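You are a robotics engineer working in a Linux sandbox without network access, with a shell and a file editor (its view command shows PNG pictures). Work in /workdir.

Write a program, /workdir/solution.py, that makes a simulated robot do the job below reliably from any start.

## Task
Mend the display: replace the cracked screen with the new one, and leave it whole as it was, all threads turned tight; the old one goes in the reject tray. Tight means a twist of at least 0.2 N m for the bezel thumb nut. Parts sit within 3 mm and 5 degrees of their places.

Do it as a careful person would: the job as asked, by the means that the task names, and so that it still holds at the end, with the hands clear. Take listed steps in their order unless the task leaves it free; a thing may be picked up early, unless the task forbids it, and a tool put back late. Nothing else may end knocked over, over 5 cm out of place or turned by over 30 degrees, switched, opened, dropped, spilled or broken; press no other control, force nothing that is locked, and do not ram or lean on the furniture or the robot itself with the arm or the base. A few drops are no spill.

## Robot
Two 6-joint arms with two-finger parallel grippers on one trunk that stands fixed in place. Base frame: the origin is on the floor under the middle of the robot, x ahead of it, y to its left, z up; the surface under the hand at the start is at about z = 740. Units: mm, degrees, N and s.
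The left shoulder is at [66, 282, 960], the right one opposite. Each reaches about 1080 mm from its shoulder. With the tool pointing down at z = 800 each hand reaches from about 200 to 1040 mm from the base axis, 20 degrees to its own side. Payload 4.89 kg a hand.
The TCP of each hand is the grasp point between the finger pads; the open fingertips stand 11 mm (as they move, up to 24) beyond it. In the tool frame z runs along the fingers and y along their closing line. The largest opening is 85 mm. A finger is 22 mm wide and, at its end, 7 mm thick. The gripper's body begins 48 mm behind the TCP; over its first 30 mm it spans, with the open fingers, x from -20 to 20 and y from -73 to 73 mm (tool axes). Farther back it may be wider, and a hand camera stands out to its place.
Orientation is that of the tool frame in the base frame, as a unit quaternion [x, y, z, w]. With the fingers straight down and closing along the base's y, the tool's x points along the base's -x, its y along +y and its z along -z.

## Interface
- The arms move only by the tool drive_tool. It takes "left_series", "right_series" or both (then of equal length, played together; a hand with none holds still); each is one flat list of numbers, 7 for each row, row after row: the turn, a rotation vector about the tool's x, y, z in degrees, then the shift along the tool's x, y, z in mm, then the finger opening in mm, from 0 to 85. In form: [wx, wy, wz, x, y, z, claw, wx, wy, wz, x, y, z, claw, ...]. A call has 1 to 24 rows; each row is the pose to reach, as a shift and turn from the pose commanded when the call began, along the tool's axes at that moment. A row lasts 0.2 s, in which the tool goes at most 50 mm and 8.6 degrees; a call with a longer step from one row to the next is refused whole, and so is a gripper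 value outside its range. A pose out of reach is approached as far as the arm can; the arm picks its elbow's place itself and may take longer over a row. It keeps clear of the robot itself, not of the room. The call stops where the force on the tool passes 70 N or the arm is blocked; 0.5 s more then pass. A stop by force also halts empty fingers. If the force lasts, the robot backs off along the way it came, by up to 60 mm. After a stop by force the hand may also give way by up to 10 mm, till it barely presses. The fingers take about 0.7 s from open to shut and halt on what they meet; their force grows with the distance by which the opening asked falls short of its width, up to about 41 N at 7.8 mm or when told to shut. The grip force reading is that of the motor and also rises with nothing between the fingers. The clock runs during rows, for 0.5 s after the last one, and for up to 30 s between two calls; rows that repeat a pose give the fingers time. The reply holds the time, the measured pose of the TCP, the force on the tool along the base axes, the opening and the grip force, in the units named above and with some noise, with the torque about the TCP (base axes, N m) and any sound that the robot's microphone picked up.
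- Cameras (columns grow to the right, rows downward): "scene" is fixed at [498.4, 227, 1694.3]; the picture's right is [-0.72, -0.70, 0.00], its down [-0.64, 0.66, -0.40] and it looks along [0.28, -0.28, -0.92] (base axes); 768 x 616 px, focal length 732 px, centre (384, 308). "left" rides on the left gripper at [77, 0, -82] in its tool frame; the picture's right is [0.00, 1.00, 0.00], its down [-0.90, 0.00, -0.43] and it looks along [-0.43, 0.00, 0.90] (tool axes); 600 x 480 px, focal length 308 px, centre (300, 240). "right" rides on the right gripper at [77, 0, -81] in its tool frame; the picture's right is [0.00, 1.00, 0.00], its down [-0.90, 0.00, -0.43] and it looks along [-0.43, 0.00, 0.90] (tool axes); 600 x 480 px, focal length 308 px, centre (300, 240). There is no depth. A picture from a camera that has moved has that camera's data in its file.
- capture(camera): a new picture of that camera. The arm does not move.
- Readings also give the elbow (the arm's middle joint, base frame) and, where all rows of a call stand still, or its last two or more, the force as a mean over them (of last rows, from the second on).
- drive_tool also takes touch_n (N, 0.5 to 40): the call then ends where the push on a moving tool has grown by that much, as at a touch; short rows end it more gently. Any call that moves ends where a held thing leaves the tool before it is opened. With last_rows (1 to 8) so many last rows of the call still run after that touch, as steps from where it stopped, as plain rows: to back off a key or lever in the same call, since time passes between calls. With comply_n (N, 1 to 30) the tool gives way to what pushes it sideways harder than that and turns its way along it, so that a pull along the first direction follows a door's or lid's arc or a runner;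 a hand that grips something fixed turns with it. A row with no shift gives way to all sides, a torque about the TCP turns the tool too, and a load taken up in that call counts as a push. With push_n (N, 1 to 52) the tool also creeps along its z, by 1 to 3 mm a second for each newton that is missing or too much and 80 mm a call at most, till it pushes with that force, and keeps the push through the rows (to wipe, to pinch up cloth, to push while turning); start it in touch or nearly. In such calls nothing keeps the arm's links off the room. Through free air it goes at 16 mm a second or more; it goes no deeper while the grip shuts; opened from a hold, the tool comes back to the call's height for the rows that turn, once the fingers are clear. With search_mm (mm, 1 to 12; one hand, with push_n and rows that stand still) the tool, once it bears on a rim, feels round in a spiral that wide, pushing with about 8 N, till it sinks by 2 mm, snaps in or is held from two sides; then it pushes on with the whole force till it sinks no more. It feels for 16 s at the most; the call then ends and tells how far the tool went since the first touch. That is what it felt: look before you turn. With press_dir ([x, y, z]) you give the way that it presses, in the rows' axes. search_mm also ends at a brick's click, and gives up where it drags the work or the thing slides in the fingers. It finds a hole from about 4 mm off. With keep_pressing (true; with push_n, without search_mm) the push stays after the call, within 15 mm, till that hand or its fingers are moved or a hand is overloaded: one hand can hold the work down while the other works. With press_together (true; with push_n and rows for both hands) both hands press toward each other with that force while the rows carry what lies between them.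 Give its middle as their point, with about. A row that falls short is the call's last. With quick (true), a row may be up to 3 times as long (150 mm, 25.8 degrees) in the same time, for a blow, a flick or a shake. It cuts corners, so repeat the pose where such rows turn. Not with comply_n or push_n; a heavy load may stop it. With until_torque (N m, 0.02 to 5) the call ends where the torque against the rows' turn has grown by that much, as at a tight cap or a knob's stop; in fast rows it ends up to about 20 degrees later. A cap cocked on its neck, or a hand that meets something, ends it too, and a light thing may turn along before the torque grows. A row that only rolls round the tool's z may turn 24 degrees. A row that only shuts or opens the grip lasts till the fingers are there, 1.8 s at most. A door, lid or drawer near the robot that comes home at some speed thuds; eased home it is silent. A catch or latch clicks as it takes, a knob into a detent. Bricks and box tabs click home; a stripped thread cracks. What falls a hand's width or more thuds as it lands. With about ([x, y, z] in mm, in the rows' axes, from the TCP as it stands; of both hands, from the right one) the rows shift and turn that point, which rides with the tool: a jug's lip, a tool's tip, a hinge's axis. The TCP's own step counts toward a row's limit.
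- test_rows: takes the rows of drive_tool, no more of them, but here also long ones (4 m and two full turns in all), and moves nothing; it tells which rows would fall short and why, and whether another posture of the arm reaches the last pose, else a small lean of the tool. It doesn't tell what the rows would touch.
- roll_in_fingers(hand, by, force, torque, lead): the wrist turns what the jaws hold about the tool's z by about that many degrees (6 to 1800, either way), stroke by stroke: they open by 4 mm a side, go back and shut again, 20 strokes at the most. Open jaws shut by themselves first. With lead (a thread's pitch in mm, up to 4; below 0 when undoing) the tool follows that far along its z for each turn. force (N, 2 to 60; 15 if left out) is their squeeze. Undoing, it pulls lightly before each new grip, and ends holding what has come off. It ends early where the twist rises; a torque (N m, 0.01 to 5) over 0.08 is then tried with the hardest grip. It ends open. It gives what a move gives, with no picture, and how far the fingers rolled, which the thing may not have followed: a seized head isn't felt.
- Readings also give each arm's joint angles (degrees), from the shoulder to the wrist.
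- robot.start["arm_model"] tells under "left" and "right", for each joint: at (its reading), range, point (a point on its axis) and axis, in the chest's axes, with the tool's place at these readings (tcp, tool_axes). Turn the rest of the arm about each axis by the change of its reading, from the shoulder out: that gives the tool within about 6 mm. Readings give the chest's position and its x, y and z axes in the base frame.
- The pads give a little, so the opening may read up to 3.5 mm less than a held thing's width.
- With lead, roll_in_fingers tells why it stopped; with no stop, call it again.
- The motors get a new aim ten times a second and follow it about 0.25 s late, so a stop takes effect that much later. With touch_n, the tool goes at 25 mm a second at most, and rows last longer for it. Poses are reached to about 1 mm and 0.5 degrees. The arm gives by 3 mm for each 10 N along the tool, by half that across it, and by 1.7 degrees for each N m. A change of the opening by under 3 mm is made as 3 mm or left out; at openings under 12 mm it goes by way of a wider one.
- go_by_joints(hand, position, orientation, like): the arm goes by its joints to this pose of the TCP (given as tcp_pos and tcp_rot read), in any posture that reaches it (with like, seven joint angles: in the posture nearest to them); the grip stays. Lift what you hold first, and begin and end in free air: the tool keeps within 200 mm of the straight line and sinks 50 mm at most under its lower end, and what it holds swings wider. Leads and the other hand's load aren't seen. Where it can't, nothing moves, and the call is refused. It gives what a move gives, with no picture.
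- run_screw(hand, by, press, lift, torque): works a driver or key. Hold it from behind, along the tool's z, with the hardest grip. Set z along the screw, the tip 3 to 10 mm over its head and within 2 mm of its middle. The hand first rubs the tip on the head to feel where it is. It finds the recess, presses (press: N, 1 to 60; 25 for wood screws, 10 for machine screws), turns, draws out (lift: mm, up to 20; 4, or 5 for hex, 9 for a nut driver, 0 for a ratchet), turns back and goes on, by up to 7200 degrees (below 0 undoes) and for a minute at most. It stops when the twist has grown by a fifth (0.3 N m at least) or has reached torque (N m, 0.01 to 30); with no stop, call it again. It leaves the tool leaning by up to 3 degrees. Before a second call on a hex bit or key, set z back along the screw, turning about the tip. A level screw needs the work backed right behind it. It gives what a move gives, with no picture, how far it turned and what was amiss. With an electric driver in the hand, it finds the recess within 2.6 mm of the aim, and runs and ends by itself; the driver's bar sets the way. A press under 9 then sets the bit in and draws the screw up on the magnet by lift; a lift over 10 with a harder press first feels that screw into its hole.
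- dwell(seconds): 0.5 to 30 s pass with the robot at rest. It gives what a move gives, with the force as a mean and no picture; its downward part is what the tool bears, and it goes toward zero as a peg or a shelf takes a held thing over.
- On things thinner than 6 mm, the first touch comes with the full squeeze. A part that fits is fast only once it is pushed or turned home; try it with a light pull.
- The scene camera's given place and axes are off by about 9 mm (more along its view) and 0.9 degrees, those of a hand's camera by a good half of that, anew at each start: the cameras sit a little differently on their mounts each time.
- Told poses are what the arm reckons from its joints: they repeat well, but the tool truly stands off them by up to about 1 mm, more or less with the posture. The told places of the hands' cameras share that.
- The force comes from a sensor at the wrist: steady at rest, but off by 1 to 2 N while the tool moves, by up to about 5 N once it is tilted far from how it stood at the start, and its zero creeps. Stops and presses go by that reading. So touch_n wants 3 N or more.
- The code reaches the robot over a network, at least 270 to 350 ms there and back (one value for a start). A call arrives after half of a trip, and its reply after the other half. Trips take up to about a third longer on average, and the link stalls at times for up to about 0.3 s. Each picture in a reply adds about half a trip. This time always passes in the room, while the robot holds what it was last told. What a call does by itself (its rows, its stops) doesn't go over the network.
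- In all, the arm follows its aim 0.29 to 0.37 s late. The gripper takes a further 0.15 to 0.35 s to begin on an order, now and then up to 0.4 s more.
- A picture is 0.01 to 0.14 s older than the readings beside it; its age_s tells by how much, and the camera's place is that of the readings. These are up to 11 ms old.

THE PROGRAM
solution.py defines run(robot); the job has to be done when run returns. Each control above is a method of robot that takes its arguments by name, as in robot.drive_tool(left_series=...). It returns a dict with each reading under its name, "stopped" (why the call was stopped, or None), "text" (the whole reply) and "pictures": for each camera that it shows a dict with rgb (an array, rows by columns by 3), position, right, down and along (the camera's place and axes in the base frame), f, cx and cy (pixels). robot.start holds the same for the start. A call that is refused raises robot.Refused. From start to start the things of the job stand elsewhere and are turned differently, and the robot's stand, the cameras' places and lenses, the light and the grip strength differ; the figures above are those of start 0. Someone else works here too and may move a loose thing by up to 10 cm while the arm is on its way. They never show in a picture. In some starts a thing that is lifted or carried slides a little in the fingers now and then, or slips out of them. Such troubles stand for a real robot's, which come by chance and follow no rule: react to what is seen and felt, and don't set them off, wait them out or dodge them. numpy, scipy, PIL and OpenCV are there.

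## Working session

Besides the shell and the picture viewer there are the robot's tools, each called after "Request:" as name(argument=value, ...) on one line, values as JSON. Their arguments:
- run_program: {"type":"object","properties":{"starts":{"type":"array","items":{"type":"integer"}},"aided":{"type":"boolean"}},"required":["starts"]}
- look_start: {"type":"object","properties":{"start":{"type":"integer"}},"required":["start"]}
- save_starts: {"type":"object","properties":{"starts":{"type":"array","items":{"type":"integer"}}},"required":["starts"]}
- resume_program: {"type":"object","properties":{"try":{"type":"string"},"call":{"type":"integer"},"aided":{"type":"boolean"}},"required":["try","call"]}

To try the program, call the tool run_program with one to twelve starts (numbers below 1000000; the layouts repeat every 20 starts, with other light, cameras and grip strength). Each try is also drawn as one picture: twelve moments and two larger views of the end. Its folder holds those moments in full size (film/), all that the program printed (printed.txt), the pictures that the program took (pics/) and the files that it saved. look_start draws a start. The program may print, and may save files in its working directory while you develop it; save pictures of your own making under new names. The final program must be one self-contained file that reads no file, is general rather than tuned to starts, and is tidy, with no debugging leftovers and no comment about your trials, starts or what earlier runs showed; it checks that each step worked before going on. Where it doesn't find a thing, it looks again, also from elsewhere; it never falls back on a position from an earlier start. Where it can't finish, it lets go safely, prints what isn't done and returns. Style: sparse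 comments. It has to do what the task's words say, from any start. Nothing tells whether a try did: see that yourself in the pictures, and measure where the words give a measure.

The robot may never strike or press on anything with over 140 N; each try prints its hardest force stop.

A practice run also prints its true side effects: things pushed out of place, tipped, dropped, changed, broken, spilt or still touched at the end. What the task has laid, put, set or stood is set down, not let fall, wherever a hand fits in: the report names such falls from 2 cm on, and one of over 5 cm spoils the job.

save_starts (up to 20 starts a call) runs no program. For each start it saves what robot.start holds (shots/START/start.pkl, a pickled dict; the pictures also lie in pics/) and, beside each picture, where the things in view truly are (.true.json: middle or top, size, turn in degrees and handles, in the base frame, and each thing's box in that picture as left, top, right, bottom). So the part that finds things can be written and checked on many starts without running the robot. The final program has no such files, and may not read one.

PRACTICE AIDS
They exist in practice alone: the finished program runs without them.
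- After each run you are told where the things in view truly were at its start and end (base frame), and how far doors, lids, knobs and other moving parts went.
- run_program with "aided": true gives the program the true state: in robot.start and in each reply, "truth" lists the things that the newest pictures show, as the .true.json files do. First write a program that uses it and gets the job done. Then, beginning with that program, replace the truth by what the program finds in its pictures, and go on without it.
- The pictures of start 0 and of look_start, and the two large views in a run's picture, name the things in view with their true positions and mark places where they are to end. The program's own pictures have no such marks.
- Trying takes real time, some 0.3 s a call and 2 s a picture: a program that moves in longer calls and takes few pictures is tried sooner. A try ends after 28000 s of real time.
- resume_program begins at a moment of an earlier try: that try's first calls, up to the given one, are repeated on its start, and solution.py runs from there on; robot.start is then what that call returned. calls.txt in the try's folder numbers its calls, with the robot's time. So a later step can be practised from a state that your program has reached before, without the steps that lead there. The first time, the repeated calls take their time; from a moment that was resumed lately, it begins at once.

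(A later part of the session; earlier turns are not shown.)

Request:
run_program(starts=[161,181,234,189,111,112,113,115,118,119,120,122], aided=true)

```text
start 161: the program ran to its end; ended at 1623 s after 770 calls; force stops 0; side effects: none; picture: runs/030_start161/film.png
truly, at the start (base frame, mm): new screen middle [753.0, -285.0, 763.0], turned -90.0 degrees; display window middle [813.0, -25.0, 779.0], turned -90.0 degrees; display bezel middle [813.0, -25.0, 777.0], turned -90.0 degrees; bezel thumb nut middle [813.0, 59.0, 796.0], turned -90.0 degrees; bezel thumb nut middle [813.0, -109.0, 796.0], turned -90.0 degrees; cracked screen middle [813.0, -25.0, 772.0], turned -90.0 degrees; reject tray top [852.0, -270.0, 754.0], turned 97.0 degrees; reject tray middle [852.0, -270.0, 763.0], turned 97.0 degrees; display housing middle [813.0, -25.0, 774.0], turned -90.0 degrees
truly, at the end (base frame, mm): new screen middle [813.0, -25.0, 772.0], turned -90.0 degrees; display window middle [813.0, -24.0, 779.0], turned -91.0 degrees; display bezel middle [812.0, -25.0, 777.0], turned -91.0 degrees; bezel thumb nut middle [814.0, 60.0, 795.0], turned 101.0 degrees; bezel thumb nut middle [812.0, -108.0, 796.0], turned 51.0 degrees; cracked screen middle [852.0, -271.0, 758.0], turned -83.0 degrees; reject tray top [852.0, -270.0, 754.0], turned 97.0 degrees; reject tray middle [852.0, -270.0, 763.0], turned 97.0 degrees; display housing middle [813.0, -24.0, 774.0], turned -91.0 degrees; display work board middle [853.0, -25.0, 766.0], turned -90.0 degrees
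Setback: the fingers did not feel the nut.
Setback: the bezel slipped out of the fingers.
Setback: the window slipped out of the fingers.
Setback: the fingers met something beside the window.
Setback: something came along with the window.
Setback: the cracked screen slipped out of the fingers.
Setback: the new screen slipped out of the fingers.
Setback: the window slipped out of the fingers.
Setback: the fingers met something beside the window.
Setback: the fingers met something beside the window.
Setback: the bezel slipped out of the fingers.
The display is mended.
sim 1623.2 real 2829 calls 770

start 181: the program ran to its end; ended at 1427 s after 677 calls; force stops 0; side effects: none; picture: runs/030_start181/film.png
truly, at the start (base frame, mm): new screen middle [753.0, -285.0, 763.0], turned -90.0 degrees; display window middle [813.0, -25.0, 779.0], turned -90.0 degrees; display bezel middle [813.0, -25.0, 777.0], turned -90.0 degrees; bezel thumb nut middle [813.0, 59.0, 796.0], turned -90.0 degrees; bezel thumb nut middle [813.0, -109.0, 796.0], turned -90.0 degrees; cracked screen middle [813.0, -25.0, 772.0], turned -90.0 degrees; reject tray top [852.0, -270.0, 754.0], turned 97.0 degrees; display housing middle [813.0, -25.0, 774.0], turned -90.0 degrees; display work board middle [853.0, -25.0, 766.0], turned -90.0 degrees
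truly, at the end (base frame, mm): new screen middle [812.0, -26.0, 772.0], turned -91.0 degrees; display window middle [812.0, -26.0, 779.0], turned -90.0 degrees; display bezel middle [812.0, -26.0, 777.0], turned -90.0 degrees; bezel thumb nut middle [813.0, 58.0, 795.0], turned 96.0 degrees; bezel thumb nut middle [812.0, -110.0, 796.0], turned 56.0 degrees; cracked screen middle [853.0, -271.0, 758.0], turned -83.0 degrees; reject tray top [852.0, -270.0, 754.0], turned 97.0 degrees; reject tray middle [852.0, -270.0, 763.0], turned 97.0 degrees; display housing middle [813.0, -26.0, 774.0], turned -90.0 degrees; display work board middle [853.0, -25.0, 766.0], turned -90.0 degrees
Setback: the bezel slipped out of the fingers.
Setback: the window slipped out of the fingers.
Setback: the cracked screen slipped out of the fingers.
Setback: the new screen slipped out of the fingers.
Setback: the window slipped out of the fingers.
Setback: the bezel slipped out of the fingers.
The display is mended.
sim 1427.0 real 2457 calls 677

start 234: the program ran to its end; ended at 1480 s after 718 calls; force stops 0; side effects: none; picture: runs/030_start234/film.png
truly, at the start (base frame, mm): new screen middle [803.0, -235.0, 763.0], turned -90.0 degrees; display window middle [863.0, 25.0, 779.0], turned -90.0 degrees; display bezel middle [863.0, 25.0, 777.0], turned -90.0 degrees; bezel thumb nut middle [863.0, 109.0, 796.0], turned -90.0 degrees; bezel thumb nut middle [863.0, -59.0, 796.0], turned -90.0 degrees; cracked screen middle [863.0, 25.0, 772.0], turned -90.0 degrees; reject tray top [943.0, -235.0, 754.0], turned -90.0 degrees; reject tray middle [943.0, -235.0, 763.0], turned -90.0 degrees; display housing middle [863.0, 25.0, 774.0], turned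 -90.0 degrees
truly, at the end (base frame, mm): new screen middle [862.0, 25.0, 772.0], turned -90.0 degrees; display window middle [863.0, 25.0, 779.0], turned -90.0 degrees; display bezel middle [863.0, 24.0, 777.0], turned -90.0 degrees; bezel thumb nut middle [863.0, 109.0, 796.0], turned -94.0 degrees; bezel thumb nut middle [862.0, -59.0, 795.0], turned -116.0 degrees; cracked screen middle [943.0, -235.0, 758.0], turned -90.0 degrees; reject tray top [943.0, -235.0, 754.0], turned -90.0 degrees; reject tray middle [943.0, -235.0, 763.0], turned -90.0 degrees; display housing middle [863.0, 25.0, 774.0], turned -90.0 degrees; display work board middle [903.0, 25.0, 766.0], turned -90.0 degrees
Setback: the bezel slipped out of the fingers.
Setback: the window slipped out of the fingers.
Setback: the cracked screen slipped out of the fingers.
Setback: the new screen slipped out of the fingers.
Setback: the fingers met something beside the new screen.
Setback: the fingers met something beside the new screen.
Setback: the window slipped out of the fingers.
Setback: the bezel slipped out of the fingers.
The display is mended.
sim 1479.7 real 2561 calls 718

start 189: the program ran to its end; ended at 1450 s after 671 calls; force stops 0; side effects: none; picture: runs/030_start189/film.png
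truly, at the start (base frame, mm): new screen middle [753.0, -185.0, 763.0], turned -90.0 degrees; display window middle [813.0, 75.0, 779.0], turned -90.0 degrees; display bezel middle [813.0, 75.0, 777.0], turned -90.0 degrees; bezel thumb nut middle [813.0, 159.0, 796.0], turned -90.0 degrees; bezel thumb nut middle [813.0, -9.0, 796.0], turned -90.0 degrees; cracked screen middle [813.0, 75.0, 772.0], turned -90.0 degrees; reject tray top [866.0, -162.0, 754.0], turned -103.0 degrees; display housing middle [813.0, 75.0, 774.0], turned -90.0 degrees; display work board middle [853.0, 75.0, 766.0], turned -90.0 degrees; reject tray middle [866.0, -162.0, 763.0], turned -103.0 degrees
truly, at the end (base frame, mm): new screen middle [813.0, 74.0, 772.0], turned -90.0 degrees; display window middle [812.0, 74.0, 779.0], turned -90.0 degrees; display bezel middle [812.0, 74.0, 777.0], turned -90.0 degrees; bezel thumb nut middle [813.0, 158.0, 795.0], turned 93.0 degrees; bezel thumb nut middle [812.0, -10.0, 796.0], turned 48.0 degrees; cracked screen middle [871.0, -173.0, 758.0], turned -104.0 degrees; reject tray top [871.0, -173.0, 754.0], turned -104.0 degrees; reject tray middle [871.0, -173.0, 763.0], turned -104.0 degrees; display housing middle [813.0, 74.0, 774.0], turned -90.0 degrees; display work board middle [853.0, 75.0, 766.0], turned -90.0 degrees
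Setback: the bezel slipped out of the fingers.
Setback: the window slipped out of the fingers.
Setback: the cracked screen slipped out of the fingers.
Setback: the new screen slipped out of the fingers.
Setback: the window slipped out of the fingers.
The display is mended.
sim 1450.3 real 2642 calls 671

start 111: the program ran to its end; ended at 1934 s after 828 calls; force stops 0; side effects: none; picture: runs/030_start111/film.png
truly, at the start (base frame, mm): new screen middle [703.0, -185.0, 763.0], turned -90.0 degrees; display window middle [763.0, 75.0, 779.0], turned -90.0 degrees; display bezel middle [763.0, 75.0, 777.0], turned -90.0 degrees; bezel thumb nut middle [763.0, 159.0, 796.0], turned -90.0 degrees; bezel thumb nut middle [763.0, -9.0, 796.0], turned -90.0 degrees; cracked screen middle [763.0, 75.0, 772.0], turned -90.0 degrees; reject tray top [843.0, -185.0, 754.0], turned -90.0 degrees; reject tray middle [843.0, -185.0, 763.0], turned -90.0 degrees; display housing middle [763.0, 75.0, 774.0], turned -90.0 degrees; display work board middle [803.0, 75.0, 766.0], turned -90.0 degrees
truly, at the end (base frame, mm): new screen middle [762.0, 75.0, 772.0], turned -91.0 degrees; display window middle [763.0, 75.0, 779.0], turned -90.0 degrees; display bezel middle [763.0, 75.0, 777.0], turned -90.0 degrees; bezel thumb nut middle [763.0, 158.0, 796.0], turned 13.0 degrees; bezel thumb nut middle [762.0, -10.0, 795.0], turned 17.0 degrees; cracked screen middle [843.0, -185.0, 758.0], turned -90.0 degrees; reject tray top [843.0, -185.0, 754.0], turned -90.0 degrees; reject tray middle [843.0, -185.0, 763.0], turned -90.0 degrees; display housing middle [763.0, 74.0, 774.0], turned -90.0 degrees; display work board middle [803.0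, 75.0, 766.0], turned -90.0 degrees
Setback: the right nut slipped out of the fingers.
Setback: the left nut slipped out of the fingers.
Setback: the left nut slipped out of the fingers.
Setback: the fingers met something beside the left nut.
Setback: the left nut slipped out of the fingers.
Setback: the right nut slipped out of the fingers.
Setback: the fingers met something beside the right nut.
Setback: the right nut slipped out of the fingers.
The display is mended.
sim 1933.5 real 3191 calls 828

start 112: the program ran to its end; ended at 1630 s after 757 calls; force stops 0; side effects: none; picture: runs/030_start112/film.png
truly, at the start (base frame, mm): new screen middle [603.0, -185.0, 763.0], turned -90.0 degrees; display window middle [663.0, 75.0, 779.0], turned -90.0 degrees; display bezel middle [663.0, 75.0, 777.0], turned -90.0 degrees; bezel thumb nut middle [663.0, 159.0, 796.0], turned -90.0 degrees; bezel thumb nut middle [663.0, -9.0, 796.0], turned -90.0 degrees; cracked screen middle [663.0, 75.0, 772.0], turned -90.0 degrees; reject tray top [743.0, -185.0, 754.0], turned -90.0 degrees; display housing middle [663.0, 75.0, 774.0], turned -90.0 degrees; display work board middle [703.0, 75.0, 766.0], turned -90.0 degrees; reject tray middle [743.0, -185.0, 763.0], turned -90.0 degrees
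truly, at the end (base frame, mm): new screen middle [663.0, 75.0, 772.0], turned -90.0 degrees; display window middle [663.0, 75.0, 779.0], turned -91.0 degrees; display bezel middle [664.0, 74.0, 777.0], turned -91.0 degrees; bezel thumb nut middle [664.0, 159.0, 796.0], turned -94.0 degrees; bezel thumb nut middle [662.0, -9.0, 795.0], turned -125.0 degrees; cracked screen middle [743.0, -186.0, 758.0], turned -90.0 degrees; reject tray top [743.0, -185.0, 754.0], turned -90.0 degrees; reject tray middle [743.0, -185.0, 763.0], turned -90.0 degrees; display housing middle [663.0, 75.0, 774.0], turned -91.0 degrees; display work board middle [703.0, 75.0, 766.0], turned -90.0 degrees
Setback: the bezel slipped out of the fingers.
Setback: the window slipped out of the fingers.
Setback: the fingers met something beside the window.
Setback: the fingers met something beside the window.
Setback: the cracked screen slipped out of the fingers.
Setback: the window slipped out of the fingers.
Setback: the window slipped out of the fingers.
Setback: the bezel slipped out of the fingers.
Setback: the fingers missed the left nut.
The display is mended.
sim 1629.9 real 2732 calls 757

start 113: the program ran to its end; ended at 2024 s after 863 calls; force stops 0; side effects: none; picture: runs/030_start113/film.png
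truly, at the start (base frame, mm): new screen middle [703.0, -185.0, 763.0], turned -90.0 degrees; display window middle [763.0, 75.0, 779.0], turned -90.0 degrees; display bezel middle [763.0, 75.0, 777.0], turned -90.0 degrees; bezel thumb nut middle [763.0, 159.0, 796.0], turned -90.0 degrees; bezel thumb nut middle [763.0, -9.0, 796.0], turned -90.0 degrees; cracked screen middle [763.0, 75.0, 772.0], turned -90.0 degrees; reject tray top [843.0, -185.0, 754.0], turned -90.0 degrees; display housing middle [763.0, 75.0, 774.0], turned -90.0 degrees; display work board middle [803.0, 75.0, 766.0], turned -90.0 degrees; reject tray middle [843.0, -185.0, 763.0], turned -90.0 degrees
truly, at the end (base frame, mm): new screen middle [763.0, 74.0, 772.0], turned -91.0 degrees; display window middle [763.0, 75.0, 779.0], turned -91.0 degrees; display bezel middle [762.0, 75.0, 777.0], turned -91.0 degrees; bezel thumb nut middle [764.0, 159.0, 795.0], turned 73.0 degrees; bezel thumb nut middle [762.0, -9.0, 796.0], turned 40.0 degrees; cracked screen middle [844.0, -186.0, 758.0], turned -90.0 degrees; reject tray top [843.0, -185.0, 754.0], turned -90.0 degrees; reject tray middle [843.0, -185.0, 763.0], turned -90.0 degrees; display housing middle [763.0, 75.0, 774.0], turned -91.0 degrees; display work board middle [803.0, 75.0, 766.0], turned -90.0 degrees
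Setback: the right nut slipped out of the fingers.
Setback: the fingers met something beside the right nut.
Setback: the left nut slipped out of the fingers.
Setback: the fingers met something beside the left nut.
Setback: the left nut slipped out of the fingers.
Setback: the left nut slipped out of the fingers.
Setback: the left nut slipped out of the fingers.
Setback: the fingers met something beside the left nut.
Setback: the right nut slipped out of the fingers.
Setback: the right nut slipped out of the fingers.
Setback: the fingers met something beside the right nut.
The display is mended.
sim 2023.7 real 3189 calls 863

start 115: the program ran to its end; ended at 1549 s after 496 calls; force stops 0; side effects: none; picture: runs/030_start115/film.png
truly, at the start (base frame, mm): new screen middle [653.0, -185.0, 763.0], turned -90.0 degrees; display window middle [713.0, 75.0, 779.0], turned -90.0 degrees; display bezel middle [713.0, 75.0, 777.0], turned -90.0 degrees; bezel thumb nut middle [713.0, 159.0, 796.0], turned -90.0 degrees; bezel thumb nut middle [713.0, -9.0, 796.0], turned -90.0 degrees; cracked screen middle [713.0, 75.0, 772.0], turned -90.0 degrees; reject tray top [793.0, -185.0, 754.0], turned -90.0 degrees; display housing middle [713.0, 75.0, 774.0], turned -90.0 degrees; display work board middle [753.0, 75.0, 766.0], turned -90.0 degrees; reject tray middle [793.0, -185.0, 763.0], turned -90.0 degrees
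truly, at the end (base frame, mm): new screen middle [653.0, -185.0, 763.0], turned -90.0 degrees; display window middle [715.0, 76.0, 779.0], turned -90.0 degrees; display bezel middle [715.0, 76.0, 777.0], turned -90.0 degrees; bezel thumb nut middle [927.0, 300.0, 750.0], turned -159.0 degrees; bezel thumb nut middle [633.0, -9.0, 760.0], turned -165.0 degrees; cracked screen middle [714.0, 76.0, 772.0], turned -90.0 degrees; reject tray top [793.0, -185.0, 754.0], turned -90.0 degrees; reject tray middle [793.0, -185.0, 763.0], turned -90.0 degrees; display housing middle [714.0, 75.0, 774.0], turned -90.0 degrees; display work board middle [754.0, 75.0, 766.0], turned -90.0 degrees
Setback: the right nut slipped out of the fingers.
Setback: the left nut slipped out of the fingers.
Setback: the left nut is not to be seen.
Setback: the left nut is not to be seen.
Setback: the left nut is not to be seen.
Setback: the fingers met something beside the left nut.
Setback: the left nut is not to be seen.
Setback: the fingers met something beside the left nut.
Setback: the fingers met something beside the left nut.
Setback: the fingers met something beside the left nut.
Setback: the fingers met something beside the left nut.
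Setback: the fingers met something beside the left nut.
Setback: the fingers met something beside the left nut.
Setback: the fingers met something beside the left nut.
Setback: the fingers met something beside the left nut.
Giving up: 14 setbacks in one step.
Not done: take the left nut off; take the bezel off; take the window out; put the cracked screen in the tray; put the new screen in; put the window back; put the bezel back; screw the left nut on; screw the right nut on; turn the right nut snug; tighten the left nut; tighten the right nut; check the left nut.
sim 1548.8 real 2759 calls 496

start 118: the program ran to its end; ended at 1610 s after 726 calls; force stops 0; side effects: none; picture: runs/030_start118/film.png
truly, at the start (base frame, mm): new screen middle [703.0, -185.0, 763.0], turned -90.0 degrees; display window middle [763.0, 75.0, 779.0], turned -90.0 degrees; display bezel middle [763.0, 75.0, 777.0], turned -90.0 degrees; bezel thumb nut middle [763.0, 159.0, 796.0], turned -90.0 degrees; bezel thumb nut middle [763.0, -9.0, 796.0], turned -90.0 degrees; cracked screen middle [763.0, 75.0, 772.0], turned -90.0 degrees; reject tray top [843.0, -185.0, 754.0], turned -90.0 degrees; display housing middle [763.0, 75.0, 774.0], turned -90.0 degrees; display work board middle [803.0, 75.0, 766.0], turned -90.0 degrees; reject tray middle [843.0, -185.0, 763.0], turned -90.0 degrees
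truly, at the end (base frame, mm): new screen middle [763.0, 75.0, 772.0], turned -91.0 degrees; display window middle [763.0, 75.0, 779.0], turned -91.0 degrees; display bezel middle [764.0, 75.0, 777.0], turned -91.0 degrees; bezel thumb nut middle [764.0, 159.0, 796.0], turned -98.0 degrees; bezel thumb nut middle [762.0, -9.0, 795.0], turned 113.0 degrees; cracked screen middle [844.0, -186.0, 758.0], turned -90.0 degrees; reject tray top [843.0, -185.0, 754.0], turned -90.0 degrees; reject tray middle [843.0, -185.0, 763.0], turned -90.0 degrees; display housing middle [763.0, 75.0, 774.0], turned -91.0 degrees; display work board middle [803.0, 75.0, 766.0], turned -90.0 degrees
Setback: the bezel slipped out of the fingers.
Setback: the window slipped out of the fingers.
Setback: the cracked screen slipped out of the fingers.
Setback: the new screen slipped out of the fingers.
Setback: the fingers met something beside the new screen.
Setback: the window slipped out of the fingers.
Setback: the bezel slipped out of the fingers.
The display is mended.
sim 1610.1 real 2873 calls 726

start 119: the program ran to its end; ended at 2012 s after 839 calls; force stops 0; side effects: none; picture: runs/030_start119/film.png
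truly, at the start (base frame, mm): new screen middle [653.0, -185.0, 763.0], turned -90.0 degrees; display window middle [713.0, 75.0, 779.0], turned -90.0 degrees; display bezel middle [713.0, 75.0, 777.0], turned -90.0 degrees; bezel thumb nut middle [713.0, 159.0, 796.0], turned -90.0 degrees; bezel thumb nut middle [713.0, -9.0, 796.0], turned -90.0 degrees; cracked screen middle [713.0, 75.0, 772.0], turned -90.0 degrees; reject tray top [793.0, -185.0, 754.0], turned -90.0 degrees; display housing middle [713.0, 75.0, 774.0], turned -90.0 degrees; reject tray middle [793.0, -185.0, 763.0], turned -90.0 degrees; display work board middle [753.0, 75.0, 766.0], turned -90.0 degrees
truly, at the end (base frame, mm): new screen middle [713.0, 75.0, 772.0], turned -91.0 degrees; display window middle [713.0, 75.0, 779.0], turned -91.0 degrees; display bezel middle [714.0, 75.0, 777.0], turned -91.0 degrees; bezel thumb nut middle [714.0, 160.0, 796.0], turned 106.0 degrees; bezel thumb nut middle [712.0, -8.0, 795.0], turned -99.0 degrees; cracked screen middle [793.0, -186.0, 758.0], turned -90.0 degrees; reject tray top [793.0, -185.0, 754.0], turned -90.0 degrees; reject tray middle [793.0, -185.0, 763.0], turned -90.0 degrees; display housing middle [713.0, 76.0, 774.0], turned -91.0 degrees; display work board middle [753.0, 75.0, 766.0], turned -90.0 degrees
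Setback: the right nut slipped out of the fingers.
Setback: the right nut slipped out of the fingers.
Setback: the fingers met something beside the right nut.
Setback: the left nut slipped out of the fingers.
Setback: the fingers met something beside the left nut.
Setback: the left nut slipped out of the fingers.
Setback: the fingers met something beside the left nut.
Setback: the left nut slipped out of the fingers.
Setback: the left nut slipped out of the fingers.
Setback: the right nut slipped out of the fingers.
Setback: the right nut slipped out of the fingers.
The display is mended.
sim 2012.2 real 3274 calls 839

start 120: the program ran to its end; ended at 2026 s after 884 calls; force stops 0; side effects: none; picture: runs/030_start120/film.png
truly, at the start (base frame, mm): new screen middle [703.0, -185.0, 763.0], turned -90.0 degrees; display window middle [763.0, 75.0, 779.0], turned -90.0 degrees; display bezel middle [763.0, 75.0, 777.0], turned -90.0 degrees; bezel thumb nut middle [763.0, 159.0, 796.0], turned -90.0 degrees; bezel thumb nut middle [763.0, -9.0, 796.0], turned -90.0 degrees; cracked screen middle [763.0, 75.0, 772.0], turned -90.0 degrees; reject tray top [843.0, -185.0, 754.0], turned -90.0 degrees; reject tray middle [843.0, -185.0, 763.0], turned -90.0 degrees; display housing middle [763.0, 75.0, 774.0], turned -90.0 degrees
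truly, at the end (base frame, mm): new screen middle [762.0, 74.0, 772.0], turned -90.0 degrees; display window middle [762.0, 74.0, 779.0], turned -90.0 degrees; display bezel middle [761.0, 74.0, 777.0], turned -90.0 degrees; bezel thumb nut middle [762.0, 158.0, 795.0], turned -9.0 degrees; bezel thumb nut middle [762.0, -10.0, 796.0], turned -115.0 degrees; cracked screen middle [843.0, -185.0, 758.0], turned -90.0 degrees; reject tray top [843.0, -185.0, 754.0], turned -90.0 degrees; reject tray middle [843.0, -185.0, 763.0], turned -90.0 degrees; display housing middle [762.0, 74.0, 774.0], turned -90.0 degrees; display work board middle [803.0, 75.0, 766.0], turned -90.0 degrees
Setback: the right nut slipped out of the fingers.
Setback: the right nut slipped out of the fingers.
Setback: the fingers met something beside the right nut.
Setback: the left nut slipped out of the fingers.
Setback: the fingers met something beside the left nut.
Setback: the left nut slipped out of the fingers.
Setback: the fingers met something beside the left nut.
Setback: the window slipped out of the fingers.
Setback: the window slipped out of the fingers.
Setback: the fingers missed the left nut.
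Setback: the left nut slipped out of the fingers.
Setback: the left nut slipped out of the fingers.
Setback: the right nut slipped out of the fingers.
Setback: the right nut slipped out of the fingers.
Setback: the fingers met something beside the right nut.
The display is mended.
sim 2025.3 real 3505 calls 884

start 122: the program ran to its end; ended at 2055 s after 879 calls; force stops 0; side effects: none; picture: runs/030_start122/film.png
truly, at the start (base frame, mm): new screen middle [603.0, -185.0, 763.0], turned -90.0 degrees; display window middle [663.0, 75.0, 779.0], turned -90.0 degrees; display bezel middle [663.0, 75.0, 777.0], turned -90.0 degrees; bezel thumb nut middle [663.0, 159.0, 796.0], turned -90.0 degrees; bezel thumb nut middle [663.0, -9.0, 796.0], turned -90.0 degrees; cracked screen middle [663.0, 75.0, 772.0], turned -90.0 degrees; reject tray top [743.0, -185.0, 754.0], turned -90.0 degrees; display housing middle [663.0, 75.0, 774.0], turned -90.0 degrees; display work board middle [703.0, 75.0, 766.0], turned -90.0 degrees; reject tray middle [743.0, -185.0, 763.0], turned -90.0 degrees; display leaflet middle [983.0, 75.0, 873.0], turned -90.0 degrees
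truly, at the end (base frame, mm): new screen middle [663.0, 74.0, 772.0], turned -90.0 degrees; display window middle [663.0, 74.0, 779.0], turned -90.0 degrees; display bezel middle [663.0, 74.0, 777.0], turned -90.0 degrees; bezel thumb nut middle [663.0, 158.0, 796.0], turned 13.0 degrees; bezel thumb nut middle [662.0, -10.0, 795.0], turned 149.0 degrees; cracked screen middle [744.0, -186.0, 758.0], turned -90.0 degrees; reject tray top [743.0, -185.0, 754.0], turned -90.0 degrees; reject tray middle [743.0, -185.0, 763.0], turned -90.0 degrees; display housing middle [662.0, 74.0, 774.0], turned -90.0 degrees; display work board middle [703.0, 75.0, 766.0], turned -90.0 degrees
Setback: the right nut slipped out of the fingers.
Setback: the left nut slipped out of the fingers.
Setback: the left nut slipped out of the fingers.
Setback: the left nut slipped out of the fingers.
Setback: the right nut slipped out of the fingers.
Setback: the fingers met something beside the right nut.
Setback: the right nut slipped out of the fingers.
Setback: the fingers met something beside the right nut.
The display is mended.
sim 2055.2 real 3425 calls 879
```

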